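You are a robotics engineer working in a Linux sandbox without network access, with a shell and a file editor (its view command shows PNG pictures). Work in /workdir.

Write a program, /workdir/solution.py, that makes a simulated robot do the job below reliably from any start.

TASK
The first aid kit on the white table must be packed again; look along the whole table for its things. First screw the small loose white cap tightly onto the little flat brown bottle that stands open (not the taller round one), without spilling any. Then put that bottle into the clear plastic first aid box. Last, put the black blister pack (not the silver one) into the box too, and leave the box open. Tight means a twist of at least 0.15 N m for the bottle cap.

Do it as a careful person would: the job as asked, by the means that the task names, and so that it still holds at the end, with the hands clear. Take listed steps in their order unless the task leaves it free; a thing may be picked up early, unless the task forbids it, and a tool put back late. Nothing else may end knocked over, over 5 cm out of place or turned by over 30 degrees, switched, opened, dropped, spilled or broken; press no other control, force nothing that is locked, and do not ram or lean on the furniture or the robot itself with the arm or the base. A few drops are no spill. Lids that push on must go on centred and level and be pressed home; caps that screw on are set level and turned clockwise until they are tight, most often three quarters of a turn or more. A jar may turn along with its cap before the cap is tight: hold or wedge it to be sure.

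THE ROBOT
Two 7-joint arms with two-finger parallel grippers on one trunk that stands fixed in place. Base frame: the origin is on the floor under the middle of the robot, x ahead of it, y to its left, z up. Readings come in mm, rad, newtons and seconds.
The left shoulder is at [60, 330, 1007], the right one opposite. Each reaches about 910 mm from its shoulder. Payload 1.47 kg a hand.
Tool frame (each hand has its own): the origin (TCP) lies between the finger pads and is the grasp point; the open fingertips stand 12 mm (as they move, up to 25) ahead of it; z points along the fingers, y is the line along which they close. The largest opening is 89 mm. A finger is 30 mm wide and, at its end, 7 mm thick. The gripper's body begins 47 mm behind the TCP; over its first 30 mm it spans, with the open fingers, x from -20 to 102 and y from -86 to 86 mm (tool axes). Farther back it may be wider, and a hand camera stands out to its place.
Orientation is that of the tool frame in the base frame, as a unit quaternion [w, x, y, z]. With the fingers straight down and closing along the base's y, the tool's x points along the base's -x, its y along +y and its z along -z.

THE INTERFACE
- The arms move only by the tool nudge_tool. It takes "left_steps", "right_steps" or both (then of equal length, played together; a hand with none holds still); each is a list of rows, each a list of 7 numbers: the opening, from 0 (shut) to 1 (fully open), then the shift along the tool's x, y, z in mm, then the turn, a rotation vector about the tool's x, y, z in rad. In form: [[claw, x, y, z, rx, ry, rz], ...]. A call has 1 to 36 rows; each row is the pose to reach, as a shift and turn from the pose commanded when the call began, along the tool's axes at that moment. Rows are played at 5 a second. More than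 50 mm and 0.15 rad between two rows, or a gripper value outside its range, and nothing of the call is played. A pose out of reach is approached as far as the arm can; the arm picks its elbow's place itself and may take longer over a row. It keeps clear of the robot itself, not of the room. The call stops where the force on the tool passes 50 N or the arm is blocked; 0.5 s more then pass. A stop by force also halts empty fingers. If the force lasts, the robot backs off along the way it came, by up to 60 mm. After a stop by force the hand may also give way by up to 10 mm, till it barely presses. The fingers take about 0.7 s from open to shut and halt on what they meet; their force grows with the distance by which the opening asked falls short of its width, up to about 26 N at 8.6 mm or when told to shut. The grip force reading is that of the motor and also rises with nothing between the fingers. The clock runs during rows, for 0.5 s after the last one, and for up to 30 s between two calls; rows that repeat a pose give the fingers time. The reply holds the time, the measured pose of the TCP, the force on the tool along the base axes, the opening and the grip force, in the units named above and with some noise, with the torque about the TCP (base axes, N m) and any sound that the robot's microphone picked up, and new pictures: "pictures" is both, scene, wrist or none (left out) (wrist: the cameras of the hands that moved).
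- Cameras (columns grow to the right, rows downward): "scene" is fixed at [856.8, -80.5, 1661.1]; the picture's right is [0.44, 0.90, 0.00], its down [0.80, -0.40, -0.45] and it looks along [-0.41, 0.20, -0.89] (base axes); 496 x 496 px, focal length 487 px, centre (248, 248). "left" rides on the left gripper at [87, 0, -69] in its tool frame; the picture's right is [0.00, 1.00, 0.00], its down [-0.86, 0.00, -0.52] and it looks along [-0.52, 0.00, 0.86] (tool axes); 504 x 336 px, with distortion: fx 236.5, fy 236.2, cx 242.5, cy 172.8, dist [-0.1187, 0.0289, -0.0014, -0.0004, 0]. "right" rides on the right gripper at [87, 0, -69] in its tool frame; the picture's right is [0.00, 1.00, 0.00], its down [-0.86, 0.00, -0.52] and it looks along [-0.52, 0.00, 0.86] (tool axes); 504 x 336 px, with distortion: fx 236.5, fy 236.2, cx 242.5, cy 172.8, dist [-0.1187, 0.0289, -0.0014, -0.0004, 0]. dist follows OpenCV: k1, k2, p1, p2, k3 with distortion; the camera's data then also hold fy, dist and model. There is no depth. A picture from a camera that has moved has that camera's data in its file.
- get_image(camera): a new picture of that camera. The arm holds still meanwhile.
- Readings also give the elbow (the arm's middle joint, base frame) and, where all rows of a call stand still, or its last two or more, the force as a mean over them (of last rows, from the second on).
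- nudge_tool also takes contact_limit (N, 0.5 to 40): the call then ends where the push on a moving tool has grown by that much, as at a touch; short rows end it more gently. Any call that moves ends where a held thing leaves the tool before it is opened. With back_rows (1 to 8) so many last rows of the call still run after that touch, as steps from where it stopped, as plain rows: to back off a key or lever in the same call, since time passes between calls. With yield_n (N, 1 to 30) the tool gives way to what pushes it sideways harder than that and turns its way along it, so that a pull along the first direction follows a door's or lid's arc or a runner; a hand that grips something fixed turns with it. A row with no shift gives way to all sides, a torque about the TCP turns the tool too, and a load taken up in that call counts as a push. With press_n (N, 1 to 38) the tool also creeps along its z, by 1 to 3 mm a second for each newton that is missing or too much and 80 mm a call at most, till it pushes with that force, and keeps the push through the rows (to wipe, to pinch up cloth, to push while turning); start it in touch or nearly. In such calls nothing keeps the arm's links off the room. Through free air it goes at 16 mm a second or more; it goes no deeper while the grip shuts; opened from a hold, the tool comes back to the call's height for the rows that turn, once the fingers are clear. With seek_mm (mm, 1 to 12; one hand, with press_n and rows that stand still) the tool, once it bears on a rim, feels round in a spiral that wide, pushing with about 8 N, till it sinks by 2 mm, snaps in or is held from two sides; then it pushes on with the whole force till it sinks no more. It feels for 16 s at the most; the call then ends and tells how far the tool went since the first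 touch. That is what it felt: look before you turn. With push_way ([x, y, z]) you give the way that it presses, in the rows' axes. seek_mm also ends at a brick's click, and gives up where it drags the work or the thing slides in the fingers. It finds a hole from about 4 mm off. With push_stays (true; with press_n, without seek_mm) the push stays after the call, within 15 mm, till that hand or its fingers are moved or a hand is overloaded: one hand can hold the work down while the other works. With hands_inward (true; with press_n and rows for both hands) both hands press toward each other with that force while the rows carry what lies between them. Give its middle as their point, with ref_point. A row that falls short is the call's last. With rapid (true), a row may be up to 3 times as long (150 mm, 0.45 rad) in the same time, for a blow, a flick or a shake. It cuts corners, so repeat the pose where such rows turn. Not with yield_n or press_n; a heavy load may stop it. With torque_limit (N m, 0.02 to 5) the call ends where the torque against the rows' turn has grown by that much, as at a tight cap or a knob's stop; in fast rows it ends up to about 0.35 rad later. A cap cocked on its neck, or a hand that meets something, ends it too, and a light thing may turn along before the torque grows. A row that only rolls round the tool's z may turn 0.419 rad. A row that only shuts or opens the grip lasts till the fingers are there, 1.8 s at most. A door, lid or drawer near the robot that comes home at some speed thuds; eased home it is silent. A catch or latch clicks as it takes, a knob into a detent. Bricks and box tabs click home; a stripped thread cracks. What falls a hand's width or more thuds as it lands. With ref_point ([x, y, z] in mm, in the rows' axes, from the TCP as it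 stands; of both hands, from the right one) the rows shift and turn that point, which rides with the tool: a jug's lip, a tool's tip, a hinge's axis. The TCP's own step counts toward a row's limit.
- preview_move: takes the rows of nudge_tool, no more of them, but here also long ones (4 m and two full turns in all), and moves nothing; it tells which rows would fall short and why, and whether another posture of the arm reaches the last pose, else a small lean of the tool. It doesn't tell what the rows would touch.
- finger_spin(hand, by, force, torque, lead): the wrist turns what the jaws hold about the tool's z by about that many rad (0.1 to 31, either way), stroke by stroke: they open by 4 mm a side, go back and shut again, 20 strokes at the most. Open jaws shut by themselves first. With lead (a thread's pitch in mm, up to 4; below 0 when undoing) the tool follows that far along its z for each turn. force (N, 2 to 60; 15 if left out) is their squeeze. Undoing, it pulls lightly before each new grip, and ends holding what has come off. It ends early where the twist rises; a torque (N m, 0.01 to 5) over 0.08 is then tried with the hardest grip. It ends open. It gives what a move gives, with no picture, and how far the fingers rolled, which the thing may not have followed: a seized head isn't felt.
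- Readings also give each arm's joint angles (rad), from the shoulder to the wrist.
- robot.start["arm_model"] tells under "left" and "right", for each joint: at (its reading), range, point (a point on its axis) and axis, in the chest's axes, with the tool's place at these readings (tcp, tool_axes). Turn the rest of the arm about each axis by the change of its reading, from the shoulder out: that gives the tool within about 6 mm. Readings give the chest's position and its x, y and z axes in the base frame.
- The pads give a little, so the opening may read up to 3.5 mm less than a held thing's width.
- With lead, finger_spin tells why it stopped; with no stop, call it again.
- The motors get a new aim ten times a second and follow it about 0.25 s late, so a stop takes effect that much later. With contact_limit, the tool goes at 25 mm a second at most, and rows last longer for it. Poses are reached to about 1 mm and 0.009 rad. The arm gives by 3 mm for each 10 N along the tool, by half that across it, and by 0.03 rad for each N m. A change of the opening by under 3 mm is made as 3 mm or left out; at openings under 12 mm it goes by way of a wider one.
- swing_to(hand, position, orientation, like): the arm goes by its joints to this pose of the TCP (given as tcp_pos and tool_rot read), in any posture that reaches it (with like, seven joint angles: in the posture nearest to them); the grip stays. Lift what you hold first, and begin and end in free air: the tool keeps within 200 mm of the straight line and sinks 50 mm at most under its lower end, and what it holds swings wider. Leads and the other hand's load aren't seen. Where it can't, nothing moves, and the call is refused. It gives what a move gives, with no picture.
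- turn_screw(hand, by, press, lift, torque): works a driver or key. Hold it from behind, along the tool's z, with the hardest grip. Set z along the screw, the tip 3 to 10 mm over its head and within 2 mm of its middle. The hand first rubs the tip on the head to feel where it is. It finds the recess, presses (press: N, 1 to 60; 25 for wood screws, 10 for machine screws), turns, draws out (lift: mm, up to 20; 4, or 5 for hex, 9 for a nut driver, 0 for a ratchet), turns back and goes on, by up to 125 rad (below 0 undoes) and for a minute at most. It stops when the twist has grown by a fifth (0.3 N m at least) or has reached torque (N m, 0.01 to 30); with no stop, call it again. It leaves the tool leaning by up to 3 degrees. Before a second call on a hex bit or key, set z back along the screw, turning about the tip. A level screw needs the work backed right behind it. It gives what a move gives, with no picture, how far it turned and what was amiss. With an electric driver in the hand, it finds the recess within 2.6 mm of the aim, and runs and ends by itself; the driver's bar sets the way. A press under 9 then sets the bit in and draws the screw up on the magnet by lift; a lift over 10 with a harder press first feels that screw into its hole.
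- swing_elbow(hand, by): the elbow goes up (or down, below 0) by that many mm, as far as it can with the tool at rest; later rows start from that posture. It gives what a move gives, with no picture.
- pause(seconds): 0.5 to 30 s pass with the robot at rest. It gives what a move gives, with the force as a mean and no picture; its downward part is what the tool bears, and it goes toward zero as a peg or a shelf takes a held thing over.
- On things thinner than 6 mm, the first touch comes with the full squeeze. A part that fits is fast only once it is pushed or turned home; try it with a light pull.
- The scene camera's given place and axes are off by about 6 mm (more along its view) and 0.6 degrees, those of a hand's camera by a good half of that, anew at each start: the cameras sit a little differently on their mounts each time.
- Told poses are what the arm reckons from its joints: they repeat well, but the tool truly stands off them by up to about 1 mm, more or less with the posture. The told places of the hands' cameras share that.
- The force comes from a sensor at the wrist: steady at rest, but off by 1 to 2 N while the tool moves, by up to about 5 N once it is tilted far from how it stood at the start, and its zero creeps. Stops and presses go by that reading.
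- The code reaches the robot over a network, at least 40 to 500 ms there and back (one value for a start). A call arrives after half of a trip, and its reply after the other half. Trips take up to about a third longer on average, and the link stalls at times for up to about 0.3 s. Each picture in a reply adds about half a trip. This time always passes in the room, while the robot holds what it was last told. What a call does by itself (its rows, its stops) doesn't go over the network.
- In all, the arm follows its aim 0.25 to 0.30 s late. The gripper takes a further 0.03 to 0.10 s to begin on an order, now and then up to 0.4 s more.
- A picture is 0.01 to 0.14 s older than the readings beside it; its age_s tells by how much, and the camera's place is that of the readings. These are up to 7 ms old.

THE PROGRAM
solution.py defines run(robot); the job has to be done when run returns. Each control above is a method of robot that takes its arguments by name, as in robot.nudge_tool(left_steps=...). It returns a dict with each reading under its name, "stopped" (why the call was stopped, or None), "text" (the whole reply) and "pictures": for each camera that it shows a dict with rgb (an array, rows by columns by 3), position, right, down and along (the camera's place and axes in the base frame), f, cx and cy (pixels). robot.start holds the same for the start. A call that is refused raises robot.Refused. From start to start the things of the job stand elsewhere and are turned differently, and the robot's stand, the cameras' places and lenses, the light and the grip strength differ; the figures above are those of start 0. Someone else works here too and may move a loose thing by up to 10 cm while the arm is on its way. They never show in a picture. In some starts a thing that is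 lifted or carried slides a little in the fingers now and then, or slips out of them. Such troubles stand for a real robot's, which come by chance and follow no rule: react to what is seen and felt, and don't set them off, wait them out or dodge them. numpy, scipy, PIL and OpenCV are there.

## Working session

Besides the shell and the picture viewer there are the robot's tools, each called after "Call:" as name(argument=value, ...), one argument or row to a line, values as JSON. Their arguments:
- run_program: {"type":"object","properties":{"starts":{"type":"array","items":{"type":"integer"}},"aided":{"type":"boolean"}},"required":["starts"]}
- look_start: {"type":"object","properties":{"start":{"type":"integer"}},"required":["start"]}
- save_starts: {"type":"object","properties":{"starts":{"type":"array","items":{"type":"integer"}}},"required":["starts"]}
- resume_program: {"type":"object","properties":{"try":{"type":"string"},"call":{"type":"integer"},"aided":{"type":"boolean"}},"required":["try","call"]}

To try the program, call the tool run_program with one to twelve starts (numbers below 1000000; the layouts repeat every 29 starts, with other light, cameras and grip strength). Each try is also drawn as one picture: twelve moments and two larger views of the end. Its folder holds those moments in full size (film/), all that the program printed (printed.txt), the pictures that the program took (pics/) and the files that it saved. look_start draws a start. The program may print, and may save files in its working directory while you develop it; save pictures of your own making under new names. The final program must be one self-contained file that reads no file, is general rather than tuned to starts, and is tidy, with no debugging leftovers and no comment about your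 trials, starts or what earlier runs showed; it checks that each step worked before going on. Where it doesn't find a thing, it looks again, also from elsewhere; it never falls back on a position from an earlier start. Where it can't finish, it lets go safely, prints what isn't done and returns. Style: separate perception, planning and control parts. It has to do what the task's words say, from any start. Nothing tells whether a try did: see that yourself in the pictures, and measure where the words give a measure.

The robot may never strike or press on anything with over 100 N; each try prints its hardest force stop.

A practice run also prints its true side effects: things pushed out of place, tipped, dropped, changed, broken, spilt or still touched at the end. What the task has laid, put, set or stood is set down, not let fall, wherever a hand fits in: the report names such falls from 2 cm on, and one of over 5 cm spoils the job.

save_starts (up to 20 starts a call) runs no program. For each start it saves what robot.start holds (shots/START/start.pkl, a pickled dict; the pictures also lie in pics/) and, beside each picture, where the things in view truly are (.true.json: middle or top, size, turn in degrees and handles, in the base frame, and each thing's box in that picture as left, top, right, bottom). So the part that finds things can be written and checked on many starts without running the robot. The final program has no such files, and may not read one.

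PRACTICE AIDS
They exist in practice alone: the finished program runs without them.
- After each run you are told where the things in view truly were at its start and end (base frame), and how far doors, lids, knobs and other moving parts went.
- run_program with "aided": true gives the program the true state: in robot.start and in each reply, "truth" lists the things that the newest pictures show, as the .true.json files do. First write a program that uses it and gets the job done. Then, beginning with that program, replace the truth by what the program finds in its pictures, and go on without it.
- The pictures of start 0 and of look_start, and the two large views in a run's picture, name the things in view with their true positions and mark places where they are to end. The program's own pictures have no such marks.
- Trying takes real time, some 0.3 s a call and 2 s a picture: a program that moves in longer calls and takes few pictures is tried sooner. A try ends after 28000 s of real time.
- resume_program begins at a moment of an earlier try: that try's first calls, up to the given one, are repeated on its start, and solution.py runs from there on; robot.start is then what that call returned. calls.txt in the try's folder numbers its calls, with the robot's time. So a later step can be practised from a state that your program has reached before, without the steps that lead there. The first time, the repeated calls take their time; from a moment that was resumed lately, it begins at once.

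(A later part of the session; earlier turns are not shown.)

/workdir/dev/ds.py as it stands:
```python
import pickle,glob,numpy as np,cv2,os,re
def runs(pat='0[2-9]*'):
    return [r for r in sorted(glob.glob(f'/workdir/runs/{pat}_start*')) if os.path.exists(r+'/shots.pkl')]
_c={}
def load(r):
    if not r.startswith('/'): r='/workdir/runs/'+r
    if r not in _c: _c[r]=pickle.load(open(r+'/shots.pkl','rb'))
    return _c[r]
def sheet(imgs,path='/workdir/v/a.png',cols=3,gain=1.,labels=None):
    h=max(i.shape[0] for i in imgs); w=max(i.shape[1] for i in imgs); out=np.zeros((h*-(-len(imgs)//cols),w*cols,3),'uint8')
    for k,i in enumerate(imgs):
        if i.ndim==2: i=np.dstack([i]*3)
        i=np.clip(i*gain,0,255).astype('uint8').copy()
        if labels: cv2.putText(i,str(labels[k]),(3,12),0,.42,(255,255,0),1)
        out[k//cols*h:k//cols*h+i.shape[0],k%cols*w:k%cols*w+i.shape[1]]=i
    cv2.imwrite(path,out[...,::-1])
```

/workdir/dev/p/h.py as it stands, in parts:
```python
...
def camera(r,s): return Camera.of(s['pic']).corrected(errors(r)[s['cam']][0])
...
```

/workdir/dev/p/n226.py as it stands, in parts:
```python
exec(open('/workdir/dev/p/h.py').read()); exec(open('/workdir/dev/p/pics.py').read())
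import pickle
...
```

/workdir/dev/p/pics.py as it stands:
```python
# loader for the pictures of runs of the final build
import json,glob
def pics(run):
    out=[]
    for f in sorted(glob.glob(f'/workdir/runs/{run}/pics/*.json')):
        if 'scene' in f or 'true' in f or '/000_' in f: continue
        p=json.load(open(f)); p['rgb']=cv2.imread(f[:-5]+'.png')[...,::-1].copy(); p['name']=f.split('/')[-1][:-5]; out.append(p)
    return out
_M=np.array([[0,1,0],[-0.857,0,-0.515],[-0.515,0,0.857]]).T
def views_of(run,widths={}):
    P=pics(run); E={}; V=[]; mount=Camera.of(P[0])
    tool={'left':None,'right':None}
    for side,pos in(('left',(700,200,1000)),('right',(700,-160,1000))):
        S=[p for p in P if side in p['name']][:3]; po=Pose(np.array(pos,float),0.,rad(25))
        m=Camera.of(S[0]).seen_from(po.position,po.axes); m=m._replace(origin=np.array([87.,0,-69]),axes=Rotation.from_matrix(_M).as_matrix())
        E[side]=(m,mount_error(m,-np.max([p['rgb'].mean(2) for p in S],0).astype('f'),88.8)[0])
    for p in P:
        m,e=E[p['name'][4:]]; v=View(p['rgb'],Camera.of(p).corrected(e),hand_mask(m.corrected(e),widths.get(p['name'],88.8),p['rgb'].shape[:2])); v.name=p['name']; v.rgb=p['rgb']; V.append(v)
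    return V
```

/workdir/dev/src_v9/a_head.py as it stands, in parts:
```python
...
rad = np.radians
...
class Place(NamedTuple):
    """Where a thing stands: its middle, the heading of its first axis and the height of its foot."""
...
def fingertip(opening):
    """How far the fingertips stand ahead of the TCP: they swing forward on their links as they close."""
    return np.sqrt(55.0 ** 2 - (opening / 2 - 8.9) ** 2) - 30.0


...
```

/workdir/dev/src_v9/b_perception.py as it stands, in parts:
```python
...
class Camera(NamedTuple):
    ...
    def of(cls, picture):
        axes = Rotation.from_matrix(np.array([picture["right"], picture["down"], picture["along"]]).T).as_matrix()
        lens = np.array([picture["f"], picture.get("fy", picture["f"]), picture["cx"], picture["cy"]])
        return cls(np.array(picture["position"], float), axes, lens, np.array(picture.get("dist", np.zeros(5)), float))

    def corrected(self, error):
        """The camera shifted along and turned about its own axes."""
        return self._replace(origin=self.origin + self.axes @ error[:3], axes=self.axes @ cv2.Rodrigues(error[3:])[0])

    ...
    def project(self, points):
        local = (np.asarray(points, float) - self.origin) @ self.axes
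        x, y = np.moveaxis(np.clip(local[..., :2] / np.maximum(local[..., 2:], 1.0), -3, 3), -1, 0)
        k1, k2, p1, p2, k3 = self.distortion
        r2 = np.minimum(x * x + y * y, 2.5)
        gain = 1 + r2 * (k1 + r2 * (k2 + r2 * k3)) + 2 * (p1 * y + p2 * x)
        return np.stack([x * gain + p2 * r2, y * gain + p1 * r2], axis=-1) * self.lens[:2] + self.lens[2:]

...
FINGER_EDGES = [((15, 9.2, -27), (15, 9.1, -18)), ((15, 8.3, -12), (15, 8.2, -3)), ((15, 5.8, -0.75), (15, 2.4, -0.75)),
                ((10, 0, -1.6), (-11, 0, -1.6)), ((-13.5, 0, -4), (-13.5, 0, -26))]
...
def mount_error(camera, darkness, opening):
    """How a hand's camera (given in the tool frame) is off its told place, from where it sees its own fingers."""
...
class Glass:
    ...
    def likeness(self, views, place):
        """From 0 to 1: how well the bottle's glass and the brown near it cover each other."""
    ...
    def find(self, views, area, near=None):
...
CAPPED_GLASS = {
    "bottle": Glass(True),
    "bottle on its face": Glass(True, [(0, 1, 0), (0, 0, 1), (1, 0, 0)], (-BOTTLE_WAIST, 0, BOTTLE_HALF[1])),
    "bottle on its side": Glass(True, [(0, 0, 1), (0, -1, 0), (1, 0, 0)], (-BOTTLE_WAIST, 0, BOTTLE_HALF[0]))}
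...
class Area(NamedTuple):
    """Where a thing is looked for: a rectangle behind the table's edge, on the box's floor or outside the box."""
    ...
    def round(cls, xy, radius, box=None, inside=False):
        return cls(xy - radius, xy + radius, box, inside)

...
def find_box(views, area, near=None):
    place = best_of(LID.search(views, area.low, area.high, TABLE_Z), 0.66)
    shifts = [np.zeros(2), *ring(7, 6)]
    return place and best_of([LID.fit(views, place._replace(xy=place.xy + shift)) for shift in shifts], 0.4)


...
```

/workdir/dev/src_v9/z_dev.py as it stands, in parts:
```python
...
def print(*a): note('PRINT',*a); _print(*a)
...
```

Call:
run_program(
  starts=[244,245,246,247,248,249,250,251,252,253,254,255],
  aided=false,
)

```text
start 244: the program ran to its end; ended at 636 s after 314 calls; force stops 0; side effects: none; picture: runs/046_start244/film.png
truly, at the start (base frame, mm): antiseptic bottle middle [518.0, 123.0, 773.0], turned 92.0 degrees; first aid box middle [636.0, 211.0, 770.0], turned 1.0 degrees; blister pack middle [455.0, 396.0, 732.0], turned 61.0 degrees; bottle cap middle [510.0, -110.0, 737.0], turned 0.0 degrees; gauze bandage middle [594.0, 217.0, 751.0]; surgical tape roll middle [589.0, 130.0, 757.0], turned 90.0 degrees; cotton wool roll middle [637.0, 288.0, 753.0]
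truly, at the end (base frame, mm): antiseptic bottle middle [505.0, -14.0, 773.0], turned 109.0 degrees; first aid box middle [636.0, 209.0, 770.0], turned 2.0 degrees; blister pack middle [455.0, 396.0, 732.0], turned 61.0 degrees; contents list middle [485.0, -345.0, 731.0], its own corners [[438.0, -422.0, 730.0], [543.0, -415.0, 730.0], [532.0, -268.0, 730.0], [428.0, -275.0, 731.0]], 100% lying open; blister pack middle [595.0, -310.0, 732.0], turned 14.0 degrees; gauze bandage middle [594.0, 214.0, 751.0]; rubber stamp middle [450.0, -525.0, 769.0], turned 80.0 degrees; cotton wool roll middle [635.0, 285.0, 753.0]; inspection card middle [555.0, -485.0, 730.0], its own corners [[502.0, -528.0, 730.0], [612.0, -522.0, 730.0], [608.0, -442.0, 730.0], [498.0, -448.0, 730.0]], 100% lying open; surgical tape roll middle [591.0, 127.0, 757.0], turned 91.0 degrees; hand gel pump bottle middle [460.0, -615.0, 818.0], turned 100.0 degrees; first aid lid middle [636.0, 210.0, 736.0], turned -179.0 degrees; bottle cap middle [505.0, -14.0, 813.0], turned 6.0 degrees; medicine bottle middle [555.0, -590.0, 798.0], turned 80.0 degrees; wipe sachet middle [744.0, 307.0, 732.0]
truly, parts that move: tweezer arm turns from 0 (shut) to 2 (open) degrees: -0 at the start, -0 to -0 on the way, -0 at the end; Monday lid turns from 0 (shut) to 125 (open) degrees: -0 at the start, -0 to -0 on the way, -0 at the end; Tuesday lid turns from 0 (shut) to 125 (open) degrees: -0 at the start, -0 to -0 on the way, -0 at the end; Wednesday lid turns from 0 (shut) to 125 (open) degrees: -0 at the start, -0 to -0 on the way, -0 at the end; Thursday lid turns from 0 (shut) to 125 (open) degrees: -0 at the start, -0 to -0 on the way, -0 at the end; Friday lid turns from 0 (shut) to 125 (open) degrees: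 -0 at the start, -0 to -0 on the way, -0 at the end; Saturday lid turns from 0 (shut) to 125 (open) degrees: -0 at the start, -0 to -0 on the way, -0 at the end; Sunday lid turns from 0 (shut) to 125 (open) degrees: -0 at the start, -0 to -0 on the way, -0 at the end
The cap is tight: 0.26 N m after 355 degrees.
Attempt 1: what is held does not bear where it should.
Attempt 2: what is held does not bear where it should.
Attempt 3: what is held does not bear where it should.
Attempt 4: what is held does not bear where it should.
Attempt 5: the flat brown bottle could not be found.
Attempt 6: the flat brown bottle could not be found.
Not done: put the bottle into the box; put the black blister pack into the box.

start 245: the program ran to its end; ended at 353 s after 161 calls; force stops 0; side effects: none; picture: runs/046_start245/film.png
truly, at the start (base frame, mm): antiseptic bottle middle [634.0, -39.0, 773.0], turned -149.0 degrees; first aid box middle [736.0, 211.0, 770.0], turned 1.0 degrees; blister pack middle [572.0, 307.0, 732.0], turned 116.0 degrees; bottle cap middle [610.0, -110.0, 737.0], turned 0.0 degrees; contents list middle [585.0, -345.0, 731.0], its own corners [[538.0, -422.0, 730.0], [643.0, -415.0, 730.0], [632.0, -268.0, 730.0], [528.0, -275.0, 731.0]], 100% lying open; gauze bandage middle [694.0, 217.0, 751.0]; surgical tape roll middle [689.0, 130.0, 757.0], turned 90.0 degrees; cotton wool roll middle [737.0, 288.0, 753.0]; blister pack middle [695.0, -310.0, 732.0], turned 14.0 degrees; first aid lid middle [736.0, 210.0, 736.0], turned -179.0 degrees
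truly, at the end (base frame, mm): antiseptic bottle middle [775.0, 138.0, 779.0], turned 1.0 degrees; first aid box middle [736.0, 211.0, 770.0], turned 1.0 degrees; blister pack middle [759.0, 209.0, 738.0], turned 92.0 degrees; contents list middle [585.0, -345.0, 731.0], its own corners [[538.0, -422.0, 730.0], [643.0, -415.0, 730.0], [632.0, -268.0, 730.0], [528.0, -275.0, 731.0]], 100% lying open; rubber stamp middle [550.0, -525.0, 769.0], turned 80.0 degrees; hand gel pump bottle middle [560.0, -615.0, 818.0], turned 100.0 degrees; blister pack middle [695.0, -310.0, 732.0], turned 14.0 degrees; gauze bandage middle [694.0, 217.0, 751.0]; inspection card middle [655.0, -485.0, 730.0], its own corners [[602.0, -528.0, 730.0], [712.0, -522.0, 730.0], [708.0, -442.0, 730.0], [598.0, -448.0, 730.0]], 100% lying open; tweezer arm middle [707.0, -391.0, 735.0], turned to -0.0 degrees (shut 0.0, open 2.0); cotton wool roll middle [737.0, 288.0, 753.0]; tweezers middle [700.0, -390.0, 732.0], turned 84.0 degrees; surgical tape roll middle [689.0, 130.0, 757.0], turned 90.0 degrees; Monday lid middle [772.0, -322.0, 754.0], turned to -0.0 degrees (shut 0.0, open 125.0); first aid lid middle [736.0, 210.0, 736.0], turned -179.0 degrees; bottle cap middle [775.0, 137.0, 819.0], turned 62.0 degrees
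truly, parts that move: tweezer arm turns from 0 (shut) to 2 (open) degrees: -0 at the start, -0 to -0 on the way, -0 at the end; Monday lid turns from 0 (shut) to 125 (open) degrees: -0 at the start, -0 to -0 on the way, -0 at the end; Tuesday lid turns from 0 (shut) to 125 (open) degrees: -0 at the start, -0 to -0 on the way, -0 at the end; Wednesday lid turns from 0 (shut) to 125 (open) degrees: -0 at the start, -0 to -0 on the way, -0 at the end; Thursday lid turns from 0 (shut) to 125 (open) degrees: -0 at the start, -0 to -0 on the way, -0 at the end; Friday lid turns from 0 (shut) to 125 (open) degrees: -0 at the start, -0 to -0 on the way, -0 at the end; Saturday lid turns from 0 (shut) to 125 (open) degrees: -0 at the start, -0 to -0 on the way, -0 at the end; hand gel pump bottle pump slides from 0 (shut) to 13 (open) mm: -0 at the start, -0 to -0 on the way, -0 at the end
The cap is tight: 0.27 N m after 355 degrees.
The kit is packed.

start 246: the program ran to its end; ended at 310 s after 162 calls; force stops 0; side effects: none; picture: runs/046_start246/film.png
truly, at the start (base frame, mm): antiseptic bottle middle [738.0, -235.0, 773.0], turned 69.0 degrees; first aid box middle [786.0, 211.0, 770.0], turned 1.0 degrees; blister pack middle [607.0, 347.0, 732.0], turned 152.0 degrees; surgical tape roll middle [739.0, 130.0, 757.0], turned 90.0 degrees; gauze bandage middle [744.0, 217.0, 751.0]; bottle cap middle [660.0, -110.0, 737.0], turned 0.0 degrees
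truly, at the end (base frame, mm): antiseptic bottle middle [824.0, 138.0, 779.0], turned -179.0 degrees; first aid box middle [786.0, 211.0, 770.0], turned 1.0 degrees; blister pack middle [812.0, 213.0, 738.0], turned 180.0 degrees; contents list middle [635.0, -345.0, 731.0], its own corners [[588.0, -422.0, 730.0], [693.0, -415.0, 730.0], [682.0, -268.0, 730.0], [578.0, -275.0, 731.0]], 100% lying open; rubber stamp middle [600.0, -525.0, 769.0], turned 80.0 degrees; gauze bandage middle [744.0, 217.0, 751.0]; blister pack middle [745.0, -310.0, 732.0], turned 14.0 degrees; inspection card middle [705.0, -485.0, 730.0], its own corners [[652.0, -528.0, 730.0], [762.0, -522.0, 730.0], [758.0, -442.0, 730.0], [648.0, -448.0, 730.0]], 100% lying open; tweezer arm middle [757.0, -391.0, 735.0], turned to -0.0 degrees (shut 0.0, open 2.0); tweezers middle [750.0, -390.0, 732.0], turned 84.0 degrees; cotton wool roll middle [787.0, 288.0, 753.0]; surgical tape roll middle [739.0, 130.0, 757.0], turned 90.0 degrees
truly, parts that move: hand gel pump bottle pump slides from 0 (shut) to 13 (open) mm: -0 at the start, -0 to -0 on the way, -0 at the end; tweezer arm turns from 0 (shut) to 2 (open) degrees: -0 at the start, -0 to -0 on the way, -0 at the end; Monday lid turns from 0 (shut) to 125 (open) degrees: -0 at the start, -0 to -0 on the way, -0 at the end; Tuesday lid turns from 0 (shut) to 125 (open) degrees: -0 at the start, -0 to -0 on the way, -0 at the end; Wednesday lid turns from 0 (shut) to 125 (open) degrees: -0 at the start, -0 to -0 on the way, -0 at the end; Thursday lid turns from 0 (shut) to 125 (open) degrees: -0 at the start, -0 to -0 on the way, -0 at the end; Friday lid turns from 0 (shut) to 125 (open) degrees: -0 at the start, -0 to -0 on the way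, -0 at the end; Saturday lid turns from 0 (shut) to 125 (open) degrees: -0 at the start, -0 to -0 on the way, -0 at the end
The cap is tight: 0.24 N m after 353 degrees.
The kit is packed.

start 247: the program ran to its end; ended at 302 s after 160 calls; force stops 0; side effects: none; picture: runs/046_start247/film.png
truly, at the start (base frame, mm): antiseptic bottle middle [595.0, 226.0, 773.0], turned -52.0 degrees; first aid box middle [736.0, 211.0, 770.0], turned 1.0 degrees; blister pack middle [556.0, 392.0, 732.0], turned -113.0 degrees; bottle cap middle [610.0, -110.0, 737.0], turned 0.0 degrees; surgical tape roll middle [689.0, 130.0, 757.0], turned 90.0 degrees; crepe bandage middle [780.0, 48.0, 750.0]; gauze bandage middle [694.0, 217.0, 751.0]; contents list middle [585.0, -345.0, 731.0], its own corners [[538.0, -422.0, 730.0], [643.0, -415.0, 730.0], [632.0, -268.0, 730.0], [528.0, -275.0, 731.0]], 100% lying open; first aid lid middle [736.0, 210.0, 736.0], turned -179.0 degrees; blister pack middle [695.0, -310.0, 732.0], turned 14.0 degrees
truly, at the end (base frame, mm): antiseptic bottle middle [774.0, 137.0, 779.0], turned 0.0 degrees; first aid box middle [736.0, 211.0, 770.0], turned 1.0 degrees; blister pack middle [756.0, 211.0, 738.0], turned -90.0 degrees; contents list middle [585.0, -345.0, 731.0], its own corners [[538.0, -422.0, 730.0], [643.0, -415.0, 730.0], [632.0, -268.0, 730.0], [528.0, -275.0, 731.0]], 100% lying open; rubber stamp middle [550.0, -525.0, 769.0], turned 80.0 degrees; hand gel pump bottle middle [560.0, -615.0, 818.0], turned 100.0 degrees; gauze bandage middle [694.0, 217.0, 751.0]; cotton wool roll middle [737.0, 288.0, 753.0]; surgical tape roll middle [689.0, 130.0, 757.0], turned 90.0 degrees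; first aid lid middle [736.0, 211.0, 736.0], turned -179.0 degrees; bottle cap middle [774.0, 137.0, 819.0], turned 62.0 degrees
truly, parts that move: tweezer arm turns from 0 (shut) to 2 (open) degrees: -0 at the start, -0 to -0 on the way, -0 at the end; Monday lid turns from 0 (shut) to 125 (open) degrees: -0 at the start, -0 to -0 on the way, -0 at the end; Tuesday lid turns from 0 (shut) to 125 (open) degrees: -0 at the start, -0 to -0 on the way, -0 at the end; Wednesday lid turns from 0 (shut) to 125 (open) degrees: -0 at the start, -0 to -0 on the way, -0 at the end; Thursday lid turns from 0 (shut) to 125 (open) degrees: -0 at the start, -0 to -0 on the way, -0 at the end; Friday lid turns from 0 (shut) to 125 (open) degrees: -0 at the start, -0 to -0 on the way, -0 at the end; Saturday lid turns from 0 (shut) to 125 (open) degrees: -0 at the start, -0 to -0 on the way, -0 at the end
The cap is tight: 0.28 N m after 354 degrees.
The kit is packed.

start 248: the program ran to its end; ended at 300 s after 161 calls; force stops 0; side effects: none; picture: runs/046_start248/film.png
truly, at the start (base frame, mm): antiseptic bottle middle [749.0, 31.0, 773.0], turned 121.0 degrees; first aid box middle [786.0, 211.0, 770.0], turned 1.0 degrees; blister pack middle [623.0, 302.0, 732.0], turned 176.0 degrees; bottle cap middle [660.0, -110.0, 737.0], turned 0.0 degrees; surgical tape roll middle [739.0, 130.0, 757.0], turned 90.0 degrees; gauze bandage middle [744.0, 217.0, 751.0]
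truly, at the end (base frame, mm): antiseptic bottle middle [825.0, 140.0, 779.0], turned -179.0 degrees; first aid box middle [786.0, 211.0, 770.0], turned 1.0 degrees; blister pack middle [811.0, 212.0, 738.0], turned -179.0 degrees; contents list middle [635.0, -345.0, 731.0], its own corners [[588.0, -422.0, 730.0], [693.0, -415.0, 730.0], [682.0, -268.0, 730.0], [578.0, -275.0, 731.0]], 100% lying open; rubber stamp middle [600.0, -525.0, 769.0], turned 80.0 degrees; blister pack middle [745.0, -310.0, 732.0], turned 14.0 degrees; gauze bandage middle [744.0, 217.0, 751.0]; inspection card middle [705.0, -485.0, 730.0], its own corners [[652.0, -528.0, 730.0], [762.0, -522.0, 730.0], [758.0, -442.0, 730.0], [648.0, -448.0, 730.0]], 100% lying open; tweezer arm middle [757.0, -391.0, 735.0], turned to -0.0 degrees (shut 0.0, open 2.0); tweezers middle [750.0, -390.0, 732.0], turned 84.0 degrees; cotton wool roll middle [787.0, 288.0, 753.0]; surgical tape roll middle [739.0, 130.0, 757.0], turned 90.0 degrees
truly, parts that move: tweezer arm turns from 0 (shut) to 2 (open) degrees: -0 at the start, -0 to -0 on the way, -0 at the end; Monday lid turns from 0 (shut) to 125 (open) degrees: -0 at the start, -0 to -0 on the way, -0 at the end; Tuesday lid turns from 0 (shut) to 125 (open) degrees: -0 at the start, -0 to -0 on the way, -0 at the end; Wednesday lid turns from 0 (shut) to 125 (open) degrees: -0 at the start, -0 to -0 on the way, -0 at the end; Thursday lid turns from 0 (shut) to 125 (open) degrees: -0 at the start, -0 to -0 on the way, -0 at the end; Friday lid turns from 0 (shut) to 125 (open) degrees: -0 at the start, -0 to -0 on the way, -0 at the end; hand gel pump bottle pump slides from 0 (shut) to 13 (open) mm: -0 at the start, -0 to -0 on the way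, -0 at the end
The cap is tight: 0.29 N m after 355 degrees.
The kit is packed.

start 249: the program ran to its end; ended at 296 s after 162 calls; force stops 0; side effects: none; picture: runs/046_start249/film.png
truly, at the start (base frame, mm): antiseptic bottle middle [624.0, 152.0, 773.0], turned -146.0 degrees; first aid box middle [786.0, 211.0, 770.0], turned 1.0 degrees; blister pack middle [617.0, 334.0, 732.0], turned 137.0 degrees; bottle cap middle [660.0, -110.0, 737.0], turned 0.0 degrees
truly, at the end (base frame, mm): antiseptic bottle middle [832.0, 137.0, 779.0], turned 1.0 degrees; first aid box middle [789.0, 210.0, 770.0], turned 2.0 degrees; blister pack middle [819.0, 209.0, 738.0], turned 180.0 degrees; contents list middle [635.0, -345.0, 731.0], its own corners [[588.0, -422.0, 730.0], [693.0, -415.0, 730.0], [682.0, -268.0, 730.0], [578.0, -275.0, 731.0]], 100% lying open; rubber stamp middle [600.0, -525.0, 769.0], turned 80.0 degrees; hand gel pump bottle middle [610.0, -615.0, 818.0], turned 100.0 degrees; blister pack middle [745.0, -310.0, 732.0], turned 14.0 degrees; gauze bandage middle [747.0, 215.0, 751.0]; inspection card middle [705.0, -485.0, 730.0], its own corners [[652.0, -528.0, 730.0], [762.0, -522.0, 730.0], [758.0, -442.0, 730.0], [648.0, -448.0, 730.0]], 100% lying open; tweezer arm middle [757.0, -391.0, 735.0], turned to -0.0 degrees (shut 0.0, open 2.0); tweezers middle [750.0, -390.0, 732.0], turned 84.0 degrees; cotton wool roll middle [788.0, 287.0, 753.0]
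truly, parts that move: tweezer arm turns from 0 (shut) to 2 (open) degrees: -0 at the start, -0 to -0 on the way, -0 at the end; Monday lid turns from 0 (shut) to 125 (open) degrees: -0 at the start, -0 to -0 on the way, -0 at the end; Tuesday lid turns from 0 (shut) to 125 (open) degrees: -0 at the start, -0 to -0 on the way, -0 at the end; Saturday lid turns from 0 (shut) to 125 (open) degrees: -0 at the start, -0 to -0 on the way, -0 at the end; Sunday lid turns from 0 (shut) to 125 (open) degrees: -0 at the start, -0 to -0 on the way, -0 at the end; Wednesday lid turns from 0 (shut) to 125 (open) degrees: -0 at the start, -0 to -0 on the way, -0 at the end; Thursday lid turns from 0 (shut) to 125 (open) degrees: -0 at the start, -0 to -0 on the way, -0 at the end; Friday lid turns from 0 (shut) to 125 (open) degrees: -0 at the start, -0 to -0 on the way, -0 at the end
The cap is tight: 0.26 N m after 356 degrees.
The kit is packed.

start 250: the program ran to its end; ended at 332 s after 161 calls; force stops 0; side effects: none; picture: runs/046_start250/film.png
truly, at the start (base frame, mm): antiseptic bottle middle [535.0, 202.0, 773.0], turned -142.0 degrees; first aid box middle [686.0, 211.0, 770.0], turned 1.0 degrees; blister pack middle [488.0, 377.0, 732.0], turned -151.0 degrees; bottle cap middle [560.0, -110.0, 737.0], turned 0.0 degrees; gauze bandage middle [644.0, 217.0, 751.0]; cotton wool roll middle [687.0, 288.0, 753.0]; surgical tape roll middle [639.0, 130.0, 757.0], turned 90.0 degrees
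truly, at the end (base frame, mm): antiseptic bottle middle [725.0, 137.0, 779.0], turned 1.0 degrees; first aid box middle [686.0, 211.0, 770.0], turned 1.0 degrees; blister pack middle [707.0, 209.0, 738.0], turned -178.0 degrees; contents list middle [535.0, -345.0, 731.0], its own corners [[488.0, -422.0, 730.0], [593.0, -415.0, 730.0], [582.0, -268.0, 730.0], [478.0, -275.0, 731.0]], 100% lying open; rubber stamp middle [500.0, -525.0, 769.0], turned 80.0 degrees; blister pack middle [645.0, -310.0, 732.0], turned 14.0 degrees; gauze bandage middle [644.0, 217.0, 751.0]; cotton wool roll middle [687.0, 288.0, 753.0]; hand gel pump bottle middle [510.0, -615.0, 818.0], turned 100.0 degrees; inspection card middle [605.0, -485.0, 730.0], its own corners [[552.0, -528.0, 730.0], [662.0, -522.0, 730.0], [658.0, -442.0, 730.0], [548.0, -448.0, 730.0]], 100% lying open; surgical tape roll middle [639.0, 130.0, 757.0], turned 90.0 degrees; bottle cap middle [725.0, 137.0, 819.0], turned 74.0 degrees; first aid lid middle [686.0, 210.0, 736.0], turned -179.0 degrees
truly, parts that move: tweezer arm turns from 0 (shut) to 2 (open) degrees: -0 at the start, -0 to -0 on the way, -0 at the end; Monday lid turns from 0 (shut) to 125 (open) degrees: -0 at the start, -0 to -0 on the way, -0 at the end; Tuesday lid turns from 0 (shut) to 125 (open) degrees: -0 at the start, -0 to -0 on the way, -0 at the end; Wednesday lid turns from 0 (shut) to 125 (open) degrees: -0 at the start, -0 to -0 on the way, -0 at the end; Thursday lid turns from 0 (shut) to 125 (open) degrees: -0 at the start, -0 to -0 on the way, -0 at the end; Friday lid turns from 0 (shut) to 125 (open) degrees: -0 at the start, -0 to -0 on the way, -0 at the end; Saturday lid turns from 0 (shut) to 125 (open) degrees: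 -0 at the start, -0 to -0 on the way, -0 at the end; Sunday lid turns from 0 (shut) to 125 (open) degrees: -0 at the start, -0 to -0 on the way, -0 at the end
The cap is tight: 0.27 N m after 356 degrees.
The kit is packed.

start 251: the program ran to its end; ended at 362 s after 163 calls; force stops 0; side effects: none; picture: runs/046_start251/film.png
truly, at the start (base frame, mm): antiseptic bottle middle [726.0, -223.0, 773.0], turned 144.0 degrees; first aid box middle [736.0, 211.0, 770.0], turned 1.0 degrees; blister pack middle [578.0, 331.0, 732.0], turned -171.0 degrees; hand gel pump bottle pump middle [562.0, -625.0, 928.0], slid to -0.0 (shut 0.0, open 13.0); lid middle [560.0, -720.0, 940.0], turned 100.0 degrees; hand gel pump bottle middle [560.0, -615.0, 818.0], turned 100.0 degrees; water bottle middle [560.0, -720.0, 836.0], turned 100.0 degrees; rubber stamp middle [550.0, -525.0, 769.0], turned 80.0 degrees; lid middle [655.0, -590.0, 859.0], turned 80.0 degrees; surgical tape roll middle [689.0, 130.0, 757.0], turned 90.0 degrees; gauze bandage middle [694.0, 217.0, 751.0]; medicine bottle middle [655.0, -590.0, 798.0], turned 80.0 degrees; tumbler middle [650.0, -700.0, 776.0], turned 0.0 degrees; bottle cap middle [610.0, -110.0, 737.0], turned 0.0 degrees; first aid lid middle [736.0, 210.0, 736.0], turned -179.0 degrees; cotton wool roll middle [737.0, 288.0, 753.0]
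truly, at the end (base frame, mm): antiseptic bottle middle [776.0, 137.0, 779.0], turned -180.0 degrees; first aid box middle [736.0, 211.0, 770.0], turned 1.0 degrees; blister pack middle [759.0, 209.0, 738.0], turned -178.0 degrees; contents list middle [585.0, -345.0, 731.0], its own corners [[538.0, -422.0, 730.0], [643.0, -415.0, 730.0], [632.0, -268.0, 730.0], [528.0, -275.0, 731.0]], 100% lying open; hand gel pump bottle pump middle [562.0, -625.0, 928.0], slid to -0.0 (shut 0.0, open 13.0); rubber stamp middle [550.0, -525.0, 769.0], turned 80.0 degrees; lid middle [655.0, -590.0, 859.0], turned 80.0 degrees; hand gel pump bottle middle [560.0, -615.0, 818.0], turned 100.0 degrees; blister pack middle [695.0, -310.0, 732.0], turned 14.0 degrees; gauze bandage middle [694.0, 217.0, 751.0]; inspection card middle [655.0, -485.0, 730.0], its own corners [[602.0, -528.0, 730.0], [712.0, -522.0, 730.0], [708.0, -442.0, 730.0], [598.0, -448.0, 730.0]], 100% lying open; tweezer arm middle [707.0, -391.0, 735.0], turned to -0.0 degrees (shut 0.0, open 2.0); cotton wool roll middle [737.0, 288.0, 753.0]; surgical tape roll middle [689.0, 130.0, 757.0], turned 90.0 degrees; medicine bottle middle [655.0, -590.0, 798.0], turned 80.0 degrees; lid middle [560.0, -720.0, 940.0], turned 100.0 degrees
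truly, parts that move: hand gel pump bottle pump slides from 0 (shut) to 13 (open) mm: -0 at the start, -0 to -0 on the way, -0 at the end; tweezer arm turns from 0 (shut) to 2 (open) degrees: -0 at the start, -0 to -0 on the way, -0 at the end; Monday lid turns from 0 (shut) to 125 (open) degrees: -0 at the start, -0 to -0 on the way, -0 at the end; Tuesday lid turns from 0 (shut) to 125 (open) degrees: -0 at the start, -0 to -0 on the way, -0 at the end; Wednesday lid turns from 0 (shut) to 125 (open) degrees: -0 at the start, -0 to -0 on the way, -0 at the end; Thursday lid turns from 0 (shut) to 125 (open) degrees: -0 at the start, -0 to -0 on the way, -0 at the end; Friday lid turns from 0 (shut) to 125 (open) degrees: -0 at the start, -0 to -0 on the way, -0 at the end; Saturday lid turns from 0 (shut) to 125 (open) degrees: -0 at the start, -0 to -0 on the way, -0 at the end
The cap is tight: 0.24 N m after 352 degrees.
The kit is packed.

start 252: the program ran to its end; ended at 322 s after 169 calls; force stops 0; side effects: none; picture: runs/046_start252/film.png
truly, at the start (base frame, mm): antiseptic bottle middle [612.0, 219.0, 773.0], turned 109.0 degrees; first aid box middle [736.0, 261.0, 770.0], turned 1.0 degrees; blister pack middle [625.0, 451.0, 732.0], turned -67.0 degrees; bottle cap middle [610.0, -60.0, 737.0], turned 0.0 degrees
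truly, at the end (base frame, mm): antiseptic bottle middle [775.0, 187.0, 779.0], turned -179.0 degrees; first aid box middle [736.0, 261.0, 770.0], turned 1.0 degrees; blister pack middle [755.0, 261.0, 738.0], turned -89.0 degrees; rubber stamp middle [550.0, -475.0, 769.0], turned 80.0 degrees; contents list middle [585.0, -295.0, 731.0], its own corners [[538.0, -372.0, 730.0], [643.0, -365.0, 730.0], [632.0, -218.0, 730.0], [528.0, -225.0, 731.0]], 100% lying open; hand gel pump bottle middle [560.0, -565.0, 818.0], turned 100.0 degrees; gauze bandage middle [694.0, 267.0, 751.0]; surgical tape roll middle [689.0, 180.0, 757.0], turned 90.0 degrees; blister pack middle [695.0, -260.0, 732.0], turned 14.0 degrees; cotton wool roll middle [737.0, 338.0, 753.0]; bottle cap middle [775.0, 187.0, 819.0], turned 65.0 degrees; first aid lid middle [736.0, 260.0, 736.0], turned -179.0 degrees; Monday lid middle [772.0, -272.0, 754.0], turned to -0.0 degrees (shut 0.0, open 125.0)
truly, parts that move: tweezer arm turns from 0 (shut) to 2 (open) degrees: -0 at the start, -0 to -0 on the way, -0 at the end; Monday lid turns from 0 (shut) to 125 (open) degrees: -0 at the start, -0 to -0 on the way, -0 at the end; Tuesday lid turns from 0 (shut) to 125 (open) degrees: -0 at the start, -0 to -0 on the way, -0 at the end; Wednesday lid turns from 0 (shut) to 125 (open) degrees: -0 at the start, -0 to -0 on the way, -0 at the end; Thursday lid turns from 0 (shut) to 125 (open) degrees: -0 at the start, -0 to -0 on the way, -0 at the end; Friday lid turns from 0 (shut) to 125 (open) degrees: -0 at the start, -0 to -0 on the way, -0 at the end; Saturday lid turns from 0 (shut) to 125 (open) degrees: -0 at the start, -0 to -0 on the way, -0 at the end; Sunday lid turns from 0 (shut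) to 125 (open) degrees: -0 at the start, -0 to -0 on the way, -0 at the end
The cap is tight: 0.24 N m after 353 degrees.
The kit is packed.

start 253: the program ran to its end; ended at 347 s after 171 calls; force stops 0; side effects: none; picture: runs/046_start253/film.png
truly, at the start (base frame, mm): antiseptic bottle middle [784.0, -26.0, 773.0], turned -120.0 degrees; first aid box middle [736.0, 211.0, 770.0], turned 1.0 degrees; blister pack middle [581.0, 305.0, 732.0], turned 138.0 degrees; bottle cap middle [610.0, -110.0, 737.0], turned 0.0 degrees; gauze bandage middle [694.0, 217.0, 751.0]; surgical tape roll middle [689.0, 130.0, 757.0], turned 90.0 degrees; contents list middle [585.0, -345.0, 731.0], its own corners [[538.0, -422.0, 730.0], [643.0, -415.0, 730.0], [632.0, -268.0, 730.0], [528.0, -275.0, 731.0]], 100% lying open; cotton wool roll middle [737.0, 288.0, 753.0]; first aid lid middle [736.0, 210.0, 736.0], turned -179.0 degrees
truly, at the end (base frame, mm): antiseptic bottle middle [774.0, 138.0, 779.0], turned 0.0 degrees; first aid box middle [736.0, 211.0, 770.0], turned 1.0 degrees; blister pack middle [757.0, 209.0, 738.0], turned -180.0 degrees; contents list middle [585.0, -345.0, 731.0], its own corners [[538.0, -422.0, 730.0], [643.0, -415.0, 730.0], [632.0, -268.0, 730.0], [528.0, -275.0, 731.0]], 100% lying open; rubber stamp middle [550.0, -525.0, 769.0], turned 80.0 degrees; hand gel pump bottle middle [560.0, -615.0, 818.0], turned 100.0 degrees; gauze bandage middle [694.0, 217.0, 751.0]; blister pack middle [695.0, -310.0, 732.0], turned 14.0 degrees; inspection card middle [655.0, -485.0, 730.0], its own corners [[602.0, -528.0, 730.0], [712.0, -522.0, 730.0], [708.0, -442.0, 730.0], [598.0, -448.0, 730.0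]], 100% lying open; tweezer arm middle [707.0, -391.0, 735.0], turned to -0.0 degrees (shut 0.0, open 2.0); cotton wool roll middle [737.0, 288.0, 753.0]; tweezers middle [700.0, -390.0, 732.0], turned 84.0 degrees; surgical tape roll middle [689.0, 130.0, 757.0], turned 90.0 degrees; first aid lid middle [736.0, 210.0, 736.0], turned -179.0 degrees; Monday lid middle [772.0, -322.0, 754.0], turned to -0.0 degrees (shut 0.0, open 125.0); bottle cap middle [774.0, 138.0, 819.0], turned 64.0 degrees
truly, parts that move: tweezer arm turns from 0 (shut) to 2 (open) degrees: -0 at the start, -0 to -0 on the way, -0 at the end; Monday lid turns from 0 (shut) to 125 (open) degrees: -0 at the start, -0 to -0 on the way, -0 at the end; Tuesday lid turns from 0 (shut) to 125 (open) degrees: -0 at the start, -0 to -0 on the way, -0 at the end; Wednesday lid turns from 0 (shut) to 125 (open) degrees: -0 at the start, -0 to -0 on the way, -0 at the end; Thursday lid turns from 0 (shut) to 125 (open) degrees: -0 at the start, -0 to -0 on the way, -0 at the end; Friday lid turns from 0 (shut) to 125 (open) degrees: -0 at the start, -0 to -0 on the way, -0 at the end; Saturday lid turns from 0 (shut) to 125 (open) degrees: -0 at the start, -0 to -0 on the way, -0 at the end
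The cap is tight: 0.23 N m after 352 degrees.
The kit is packed.

start 254: the program ran to its end; ended at 292 s after 166 calls; force stops 0; side effects: none; picture: runs/046_start254/film.png
truly, at the start (base frame, mm): antiseptic bottle middle [524.0, 96.0, 773.0], turned 19.0 degrees; first aid box middle [686.0, 211.0, 770.0], turned 1.0 degrees; blister pack middle [503.0, 374.0, 732.0], turned 124.0 degrees; bottle cap middle [560.0, -110.0, 737.0], turned 0.0 degrees; gauze bandage middle [644.0, 217.0, 751.0]; surgical tape roll middle [639.0, 130.0, 757.0], turned 90.0 degrees; cotton wool roll middle [687.0, 288.0, 753.0]; contents list middle [535.0, -345.0, 731.0], its own corners [[488.0, -422.0, 730.0], [593.0, -415.0, 730.0], [582.0, -268.0, 730.0], [478.0, -275.0, 731.0]], 100% lying open
truly, at the end (base frame, mm): antiseptic bottle middle [726.0, 137.0, 779.0], turned 1.0 degrees; first aid box middle [686.0, 211.0, 770.0], turned 1.0 degrees; blister pack middle [707.0, 212.0, 738.0], turned 92.0 degrees; contents list middle [535.0, -345.0, 731.0], its own corners [[488.0, -422.0, 730.0], [593.0, -415.0, 730.0], [582.0, -268.0, 730.0], [478.0, -275.0, 731.0]], 100% lying open; rubber stamp middle [500.0, -525.0, 769.0], turned 80.0 degrees; gauze bandage middle [644.0, 217.0, 751.0]; blister pack middle [645.0, -310.0, 732.0], turned 14.0 degrees; tweezer arm middle [657.0, -391.0, 735.0], turned to -0.0 degrees (shut 0.0, open 2.0); cotton wool roll middle [687.0, 288.0, 753.0]; hand gel pump bottle middle [510.0, -615.0, 818.0], turned 100.0 degrees; inspection card middle [605.0, -485.0, 730.0], its own corners [[552.0, -528.0, 730.0], [662.0, -522.0, 730.0], [658.0, -442.0, 730.0], [548.0, -448.0, 730.0]], 100% lying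 open; tweezers middle [650.0, -390.0, 732.0], turned 84.0 degrees; surgical tape roll middle [639.0, 130.0, 757.0], turned 90.0 degrees; Monday lid middle [722.0, -322.0, 754.0], turned to -0.0 degrees (shut 0.0, open 125.0); first aid lid middle [686.0, 210.0, 736.0], turned -179.0 degrees; bottle cap middle [726.0, 137.0, 819.0], turned 65.0 degrees
truly, parts that move: tweezer arm turns from 0 (shut) to 2 (open) degrees: -0 at the start, -0 to -0 on the way, -0 at the end; Monday lid turns from 0 (shut) to 125 (open) degrees: -0 at the start, -0 to -0 on the way, -0 at the end; Tuesday lid turns from 0 (shut) to 125 (open) degrees: -0 at the start, -0 to -0 on the way, -0 at the end; Wednesday lid turns from 0 (shut) to 125 (open) degrees: -0 at the start, -0 to -0 on the way, -0 at the end; Thursday lid turns from 0 (shut) to 125 (open) degrees: -0 at the start, -0 to -0 on the way, -0 at the end; Friday lid turns from 0 (shut) to 125 (open) degrees: -0 at the start, -0 to -0 on the way, -0 at the end; Saturday lid turns from 0 (shut) to 125 (open) degrees: -0 at the start, -0 to -0 on the way, -0 at the end; Sunday lid turns from 0 (shut) to 125 (open) degrees: -0 at the start, -0 to -0 on the way, -0 at the end
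The cap is tight: 0.24 N m after 352 degrees.
The kit is packed.

start 255: the program ran to its end; ended at 371 s after 189 calls; force stops 0; side effects: none; picture: runs/046_start255/film.png
truly, at the start (base frame, mm): antiseptic bottle middle [671.0, -183.0, 773.0], turned 110.0 degrees; first aid box middle [736.0, 211.0, 770.0], turned 1.0 degrees; blister pack middle [761.0, 398.0, 732.0], turned -116.0 degrees; surgical tape roll middle [689.0, 130.0, 757.0], turned 90.0 degrees; gauze bandage middle [694.0, 217.0, 751.0]; bottle cap middle [610.0, -110.0, 737.0], turned 0.0 degrees; contents list middle [585.0, -345.0, 731.0], its own corners [[538.0, -422.0, 730.0], [643.0, -415.0, 730.0], [632.0, -268.0, 730.0], [528.0, -275.0, 731.0]], 100% lying open; cotton wool roll middle [737.0, 288.0, 753.0]; first aid lid middle [736.0, 210.0, 736.0], turned -179.0 degrees
truly, at the end (base frame, mm): antiseptic bottle middle [775.0, 137.0, 779.0], turned -179.0 degrees; first aid box middle [736.0, 211.0, 770.0], turned 1.0 degrees; blister pack middle [757.0, 212.0, 738.0], turned -90.0 degrees; contents list middle [585.0, -345.0, 731.0], its own corners [[538.0, -422.0, 730.0], [643.0, -415.0, 730.0], [632.0, -268.0, 730.0], [528.0, -275.0, 731.0]], 100% lying open; rubber stamp middle [550.0, -525.0, 769.0], turned 80.0 degrees; hand gel pump bottle middle [560.0, -615.0, 818.0], turned 100.0 degrees; gauze bandage middle [694.0, 217.0, 751.0]; blister pack middle [695.0, -310.0, 732.0], turned 14.0 degrees; inspection card middle [655.0, -485.0, 730.0], its own corners [[602.0, -528.0, 730.0], [712.0, -522.0, 730.0], [708.0, -442.0, 730.0], [598.0, -448.0, 730.0]], 100% lying open; tweezer arm middle [707.0, -391.0, 735.0], turned to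 -0.0 degrees (shut 0.0, open 2.0); cotton wool roll middle [737.0, 288.0, 753.0]; tweezers middle [700.0, -390.0, 732.0], turned 84.0 degrees; surgical tape roll middle [689.0, 130.0, 757.0], turned 90.0 degrees; Monday lid middle [772.0, -322.0, 754.0], turned to -0.0 degrees (shut 0.0, open 125.0); first aid lid middle [736.0, 210.0, 736.0], turned -179.0 degrees; bottle cap middle [775.0, 137.0, 819.0], turned 65.0 degrees
truly, parts that move: hand gel pump bottle pump slides from 0 (shut) to 13 (open) mm: -0 at the start, -0 to -0 on the way, -0 at the end; tweezer arm turns from 0 (shut) to 2 (open) degrees: -0 at the start, -0 to -0 on the way, -0 at the end; Monday lid turns from 0 (shut) to 125 (open) degrees: -0 at the start, -0 to -0 on the way, -0 at the end; Tuesday lid turns from 0 (shut) to 125 (open) degrees: -0 at the start, -0 to -0 on the way, -0 at the end; Wednesday lid turns from 0 (shut) to 125 (open) degrees: -0 at the start, -0 to -0 on the way, -0 at the end; Thursday lid turns from 0 (shut) to 125 (open) degrees: -0 at the start, -0 to -0 on the way, -0 at the end; Friday lid turns from 0 (shut) to 125 (open) degrees: -0 at the start, -0 to -0 on the way, -0 at the end; Saturday lid turns from 0 (shut) to 125 (open) degrees: -0 at the start, -0 to -0 on the way, -0 at the end
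The cap is tight: 0.23 N m after 353 degrees.
The kit is packed.
```

```bash
cd /workdir/runs; ls 046_start244/pics | grep png | tr '\n' ' ' | sed 's/.png//g; s/_left/l/g; s/_right/r/g'; cat > /workdir/dev/p/n244.py <<'E'
exec(open('/workdir/dev/p/h.py').read()); exec(open('/workdir/dev/p/pics.py').read())
V=views_of('046_start244'); box=Place(np.array([636.,211]),rad(1))
G=CAPPED_GLASS['bottle']; near=Place(np.array([497.,-8]),rad(112))
for v in V[12:]:
    p=G.find([v],Area.round(near.xy,100,box))
    b=find_box([v],Area.round(box.xy,60)) if v.camera.origin[1]>120 else None
    print(v.name,v.camera.origin.round(),p and (p.xy.round(1).tolist(),round(np.degrees(p.yaw)%180),round(G.likeness([v],p),2)),b and (b.xy.round(1).tolist(),round(np.degrees(b.yaw),1)))
E
echo; python3 /workdir/dev/p/n244.py | sed 's/np.float..//g'
```

```text
000l 000r 000_scene 005l 007l 010l 013r 016r 018r 024l 026l 042l 045l 053r 055r 063r 106l 108l 113l 115l 139l 141l 143l 148r 150r 152r 157l 159l 164l 168l 170l 192l 194l 196l 199r 202r 204r 208l 211l 215l 220l 222l 243l 245l 247l 250r 252r 254r 259l 261l 265l 270l 272l 292l 294l 297l 300r 302r 304r 307l 309l 311l 313l 317r 319r 321r 323r 327l 329l 331l 334r 336r 338r 341l 343l 345l 348l 351r 353r 355r 357r 
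063_right [574. -46. 945.] ([485.0, 10.9], 144, (0.6)) None
106_left [ 616.  245. 1008.] ([486.6, -9.3], 108, (0.82)) ([635.0, 190.2], (-1.7))
108_left [ 616.  165. 1007.] ([489.9, -4.9], 109, (0.82)) ([638.6, 190.7], (-1.5))
113_left [587.  22. 950.] ([500.9, -6.1], 109, (0.87)) None
115_left [589.  18. 924.] ([500.1, -6.2], 109, (0.9)) None
139_left [ 749.  194. 1108.] None ([635.0, 196.2], (-1.4))
141_left [ 608.  245. 1108.] ([489.5, -8.5], 108, (0.75)) ([632.8, 188.8], (-2.8))
143_left [ 498.  275. 1108.] ([489.7, -14.0], 107, (0.81)) ([636.0, 200.8], (-1.2))
148_right [ 747. -163. 1096.] ([504.7, -5.3], 108, (0.73)) None
150_right [ 607. -203. 1096.] ([502.0, -9.0], 119, (0.77)) None
152_right [ 497. -133. 1096.] ([506.7, -6.0], 95, (0.57)) None
157_left [ 614.  244. 1008.] ([487.2, -12.4], 108, (0.82)) ([635.6, 207.8], (-1.3))
159_left [ 615.  162. 1009.] ([490.7, -8.3], 109, (0.85)) ([637.7, 190.8], (-0.8))
164_left [573.  43. 949.] ([502.8, -9.8], 109, (0.88)) None
168_left [590.  13. 949.] ([501.4, -8.6], 109, (0.88)) None
170_left [588.  15. 924.] ([500.6, -9.3], 109, (0.9)) None
192_left [ 748.  195. 1108.] None ([635.0, 195.7], (-1.3))
194_left [ 608.  244. 1108.] ([490.4, -10.4], 108, (0.76)) ([632.3, 188.1], (-2.0))
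196_left [ 498.  275. 1108.] ([490.5, -16.6], 107, (0.82)) ([635.4, 199.9], (-1.1))
199_right [ 748. -162. 1095.] ([505.4, -7.3], 108, (0.69)) None
202_right [ 608. -204. 1096.] ([503.6, -11.4], 118, (0.73)) None
204_right [ 497. -132. 1096.] ([505.1, -8.7], 109, (0.57)) None
208_left [ 614.  244. 1008.] ([488.5, -13.9], 107, (0.84)) ([635.4, 187.9], (-1.7))
211_left [ 614.  164. 1007.] ([491.4, -10.2], 109, (0.84)) ([637.6, 189.6], (-0.7))
215_left [572.  40. 949.] ([503.1, -12.5], 108, (0.87)) None
220_left [590.   9. 950.] ([502.3, -10.9], 108, (0.87)) None
222_left [590.  11. 924.] ([501.3, -10.9], 109, (0.88)) None
243_left [ 748.  194. 1108.] None ([635.2, 212.7], (-1.5))
245_left [ 609.  244. 1108.] ([490.6, -13.3], 106, (0.78)) ([635.0, 178.6], (-1.1))
247_left [ 499.  274. 1108.] ([490.2, -18.5], 104, (0.81)) ([635.6, 199.3], (-1.3))
250_right [ 748. -162. 1095.] ([505.8, -11.9], 109, (0.64)) None
252_right [ 608. -203. 1096.] ([495.5, -18.1], 157, (0.68)) None
254_right [ 497. -133. 1096.] None None
259_left [ 614.  245. 1007.] ([488.4, -17.5], 106, (0.83)) ([635.0, 187.6], (-1.7))
261_left [ 615.  164. 1008.] ([492.1, -13.6], 104, (0.84)) ([638.0, 188.8], (-0.4))
265_left [574.  36. 949.] ([504.1, -14.4], 109, (0.88)) None
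270_left [592.   9. 948.] ([502.7, -13.6], 107, (0.87)) None
272_left [591.   8. 924.] ([501.8, -13.5], 108, (0.9)) None
292_left [ 748.  194. 1108.] None ([635.5, 212.5], (-1.6))
294_left [ 608.  244. 1108.] ([491.7, -16.1], 107, (0.75)) ([633.6, 186.5], (-2.1))
297_left [ 499.  274. 1108.] ([491.6, -21.8], 105, (0.84)) ([635.4, 198.7], (-1.3))
300_right [ 748. -162. 1096.] ([506.9, -14.1], 109, (0.6)) None
302_right [ 607. -203. 1096.] ([504.2, -16.6], 120, (0.64)) None
304_right [ 497. -132. 1096.] ([506.1, -14.0], 105, (0.57)) None
307_left [ 690.  294. 1167.] ([489.5, -11.5], 106, (0.67)) ([629.4, 204.7], (-2.7))
309_left [ 569.   53. 1168.] ([502.5, -15.0], 108, (0.58)) None
311_left [ 459.   83. 1108.] ([501.8, -19.9], 109, (0.64)) None
313_left [ 489.  343. 1168.] ([487.1, -21.5], 97, (0.81)) ([632.5, 199.5], (-1.5))
317_right [ 667.  -32. 1156.] None None
319_right [ 728. -452. 1195.] ([504.3, -14.2], 116, (0.8)) None
321_right [ 548. -523. 1196.] ([495.7, -29.4], 143, (0.61)) None
323_right [ 487. -332. 1156.] ([506.1, -13.8], 107, (0.83)) None
327_left [ 748.  194. 1108.] None ([635.3, 212.9], (-1.5))
329_left [ 608.  244. 1107.] ([491.3, -15.6], 106, (0.77)) ([634.6, 178.2], (-1.0))
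331_left [ 498.  274. 1108.] ([491.9, -21.5], 104, (0.84)) ([635.8, 199.0], (-1.3))
334_right [ 748. -163. 1096.] ([506.5, -13.6], 109, (0.63)) None
336_right [ 607. -203. 1096.] ([504.2, -16.9], 117, (0.62)) None
338_right [ 497. -133. 1096.] None None
341_left [ 687.  295. 1168.] ([488.8, -11.5], 106, (0.65)) ([629.1, 204.6], (-2.5))
343_left [ 569.   54. 1168.] None None
345_left [ 458.   84. 1108.] ([501.6, -19.3], 109, (0.65)) None
348_left [ 488.  345. 1168.] ([487.8, -21.0], 99, (0.79)) ([632.7, 199.4], (-1.6))
351_right [ 668.  -32. 1155.] None None
353_right [ 727. -453. 1196.] ([505.1, -16.6], 117, (0.79)) None
355_right [ 548. -523. 1196.] ([495.0, -29.2], 145, (0.62)) None
357_right [ 488. -334. 1156.] ([506.6, -14.2], 105, (0.81)) None
```

```bash
cat > /workdir/dev/p/n244b.py <<'E'
exec(open('/workdir/dev/p/h.py').read()); exec(open('/workdir/dev/p/pics.py').read())
def mounted(p): return Camera.of(p)._replace(origin=np.array([87.,0,-69]),axes=Rotation.from_matrix(_M).as_matrix())
def fits(run,side,ks=(3,)):
    S=[p for p in pics(run) if side in p['name']][:3]
    return S,[mount_error(mounted(S[0]),-np.max([p['rgb'].mean(2) for p in S[:k]],0).astype('f'),88.8) for k in ks]
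if __name__=='__main__':
    S,F=fits('046_start244','left',(1,2,3))
    for e,m in F: print(e[:3].round(1),np.degrees(e[3:]).round(2),round(m,2))
    im=np.max([p['rgb'].mean(2) for p in S],0); im=cv2.cvtColor(np.uint8(np.clip(im/np.percentile(im,80),0,1)**0.6*255),cv2.COLOR_GRAY2BGR); im=cv2.resize(im,None,fx=2,fy=2,interpolation=cv2.INTER_CUBIC)
    f=np.vstack([np.linspace(a,b,8) for a,b in FINGER_EDGES])+(0,44.4,fingertip(88.8)); f=np.vstack([f,f*(1,-1,1)])
    for e,c in((np.zeros(6),(0,255,0)),(F[-1][0],(0,0,255))):
        for u in mounted(S[0]).corrected(e).project(f): cv2.circle(im,tuple(np.int32(u*2+0.5).tolist()),1,c,-1)
    cv2.imwrite('/workdir/dev/m244.png',im[330:,150:860])
    A=[]
    for r in sorted(glob.glob('/workdir/runs/04[4-6]*')):
        for side in('left','right'):
            e,m=fits(r.split('/')[-1],side)[1][0]; A.append(np.r_[e[:3],np.degrees(e[3:]),m])
            if m>0.55 or abs(e[3:]).max()>0.008: print(r[-3:],side,A[-1].round(2))
    print(np.percentile(A,[5,50,95],axis=0).round(2))
E
cd /workdir/dev; python3 p/n244b.py
```

```text
[ 3. -0. -5.] [ 0.02  0.27 -0.08] 0.33
[ 3.1 -0.  -5. ] [ 0.02  0.23 -0.08] 0.33
[ 6.2  1.8 -7.5] [ 0.01 -0.02  2.3 ] 0.84
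237 left [-1.66  0.41 -5.51  0.05 -0.05 -0.81  0.3 ]
239 right [ 0.03  1.13  9.13 -0.57  0.01  0.01  0.41]
244 left [ 6.21  1.81 -7.54  0.01 -0.02  2.3   0.84]
247 left [ 3.92 -0.49  2.75 -0.01  0.65  0.19  0.42]
254 right [ 3.16  3.77  1.75 -0.07  0.03 -0.57  0.44]
[[-2.22 -2.06 -7.25 -0.12 -0.25 -0.31  0.17]
 [ 0.5   0.42 -0.37 -0.01  0.01  0.01  0.24]
 [ 2.98  2.7   8.    0.07  0.22  0.32  0.42]]
```

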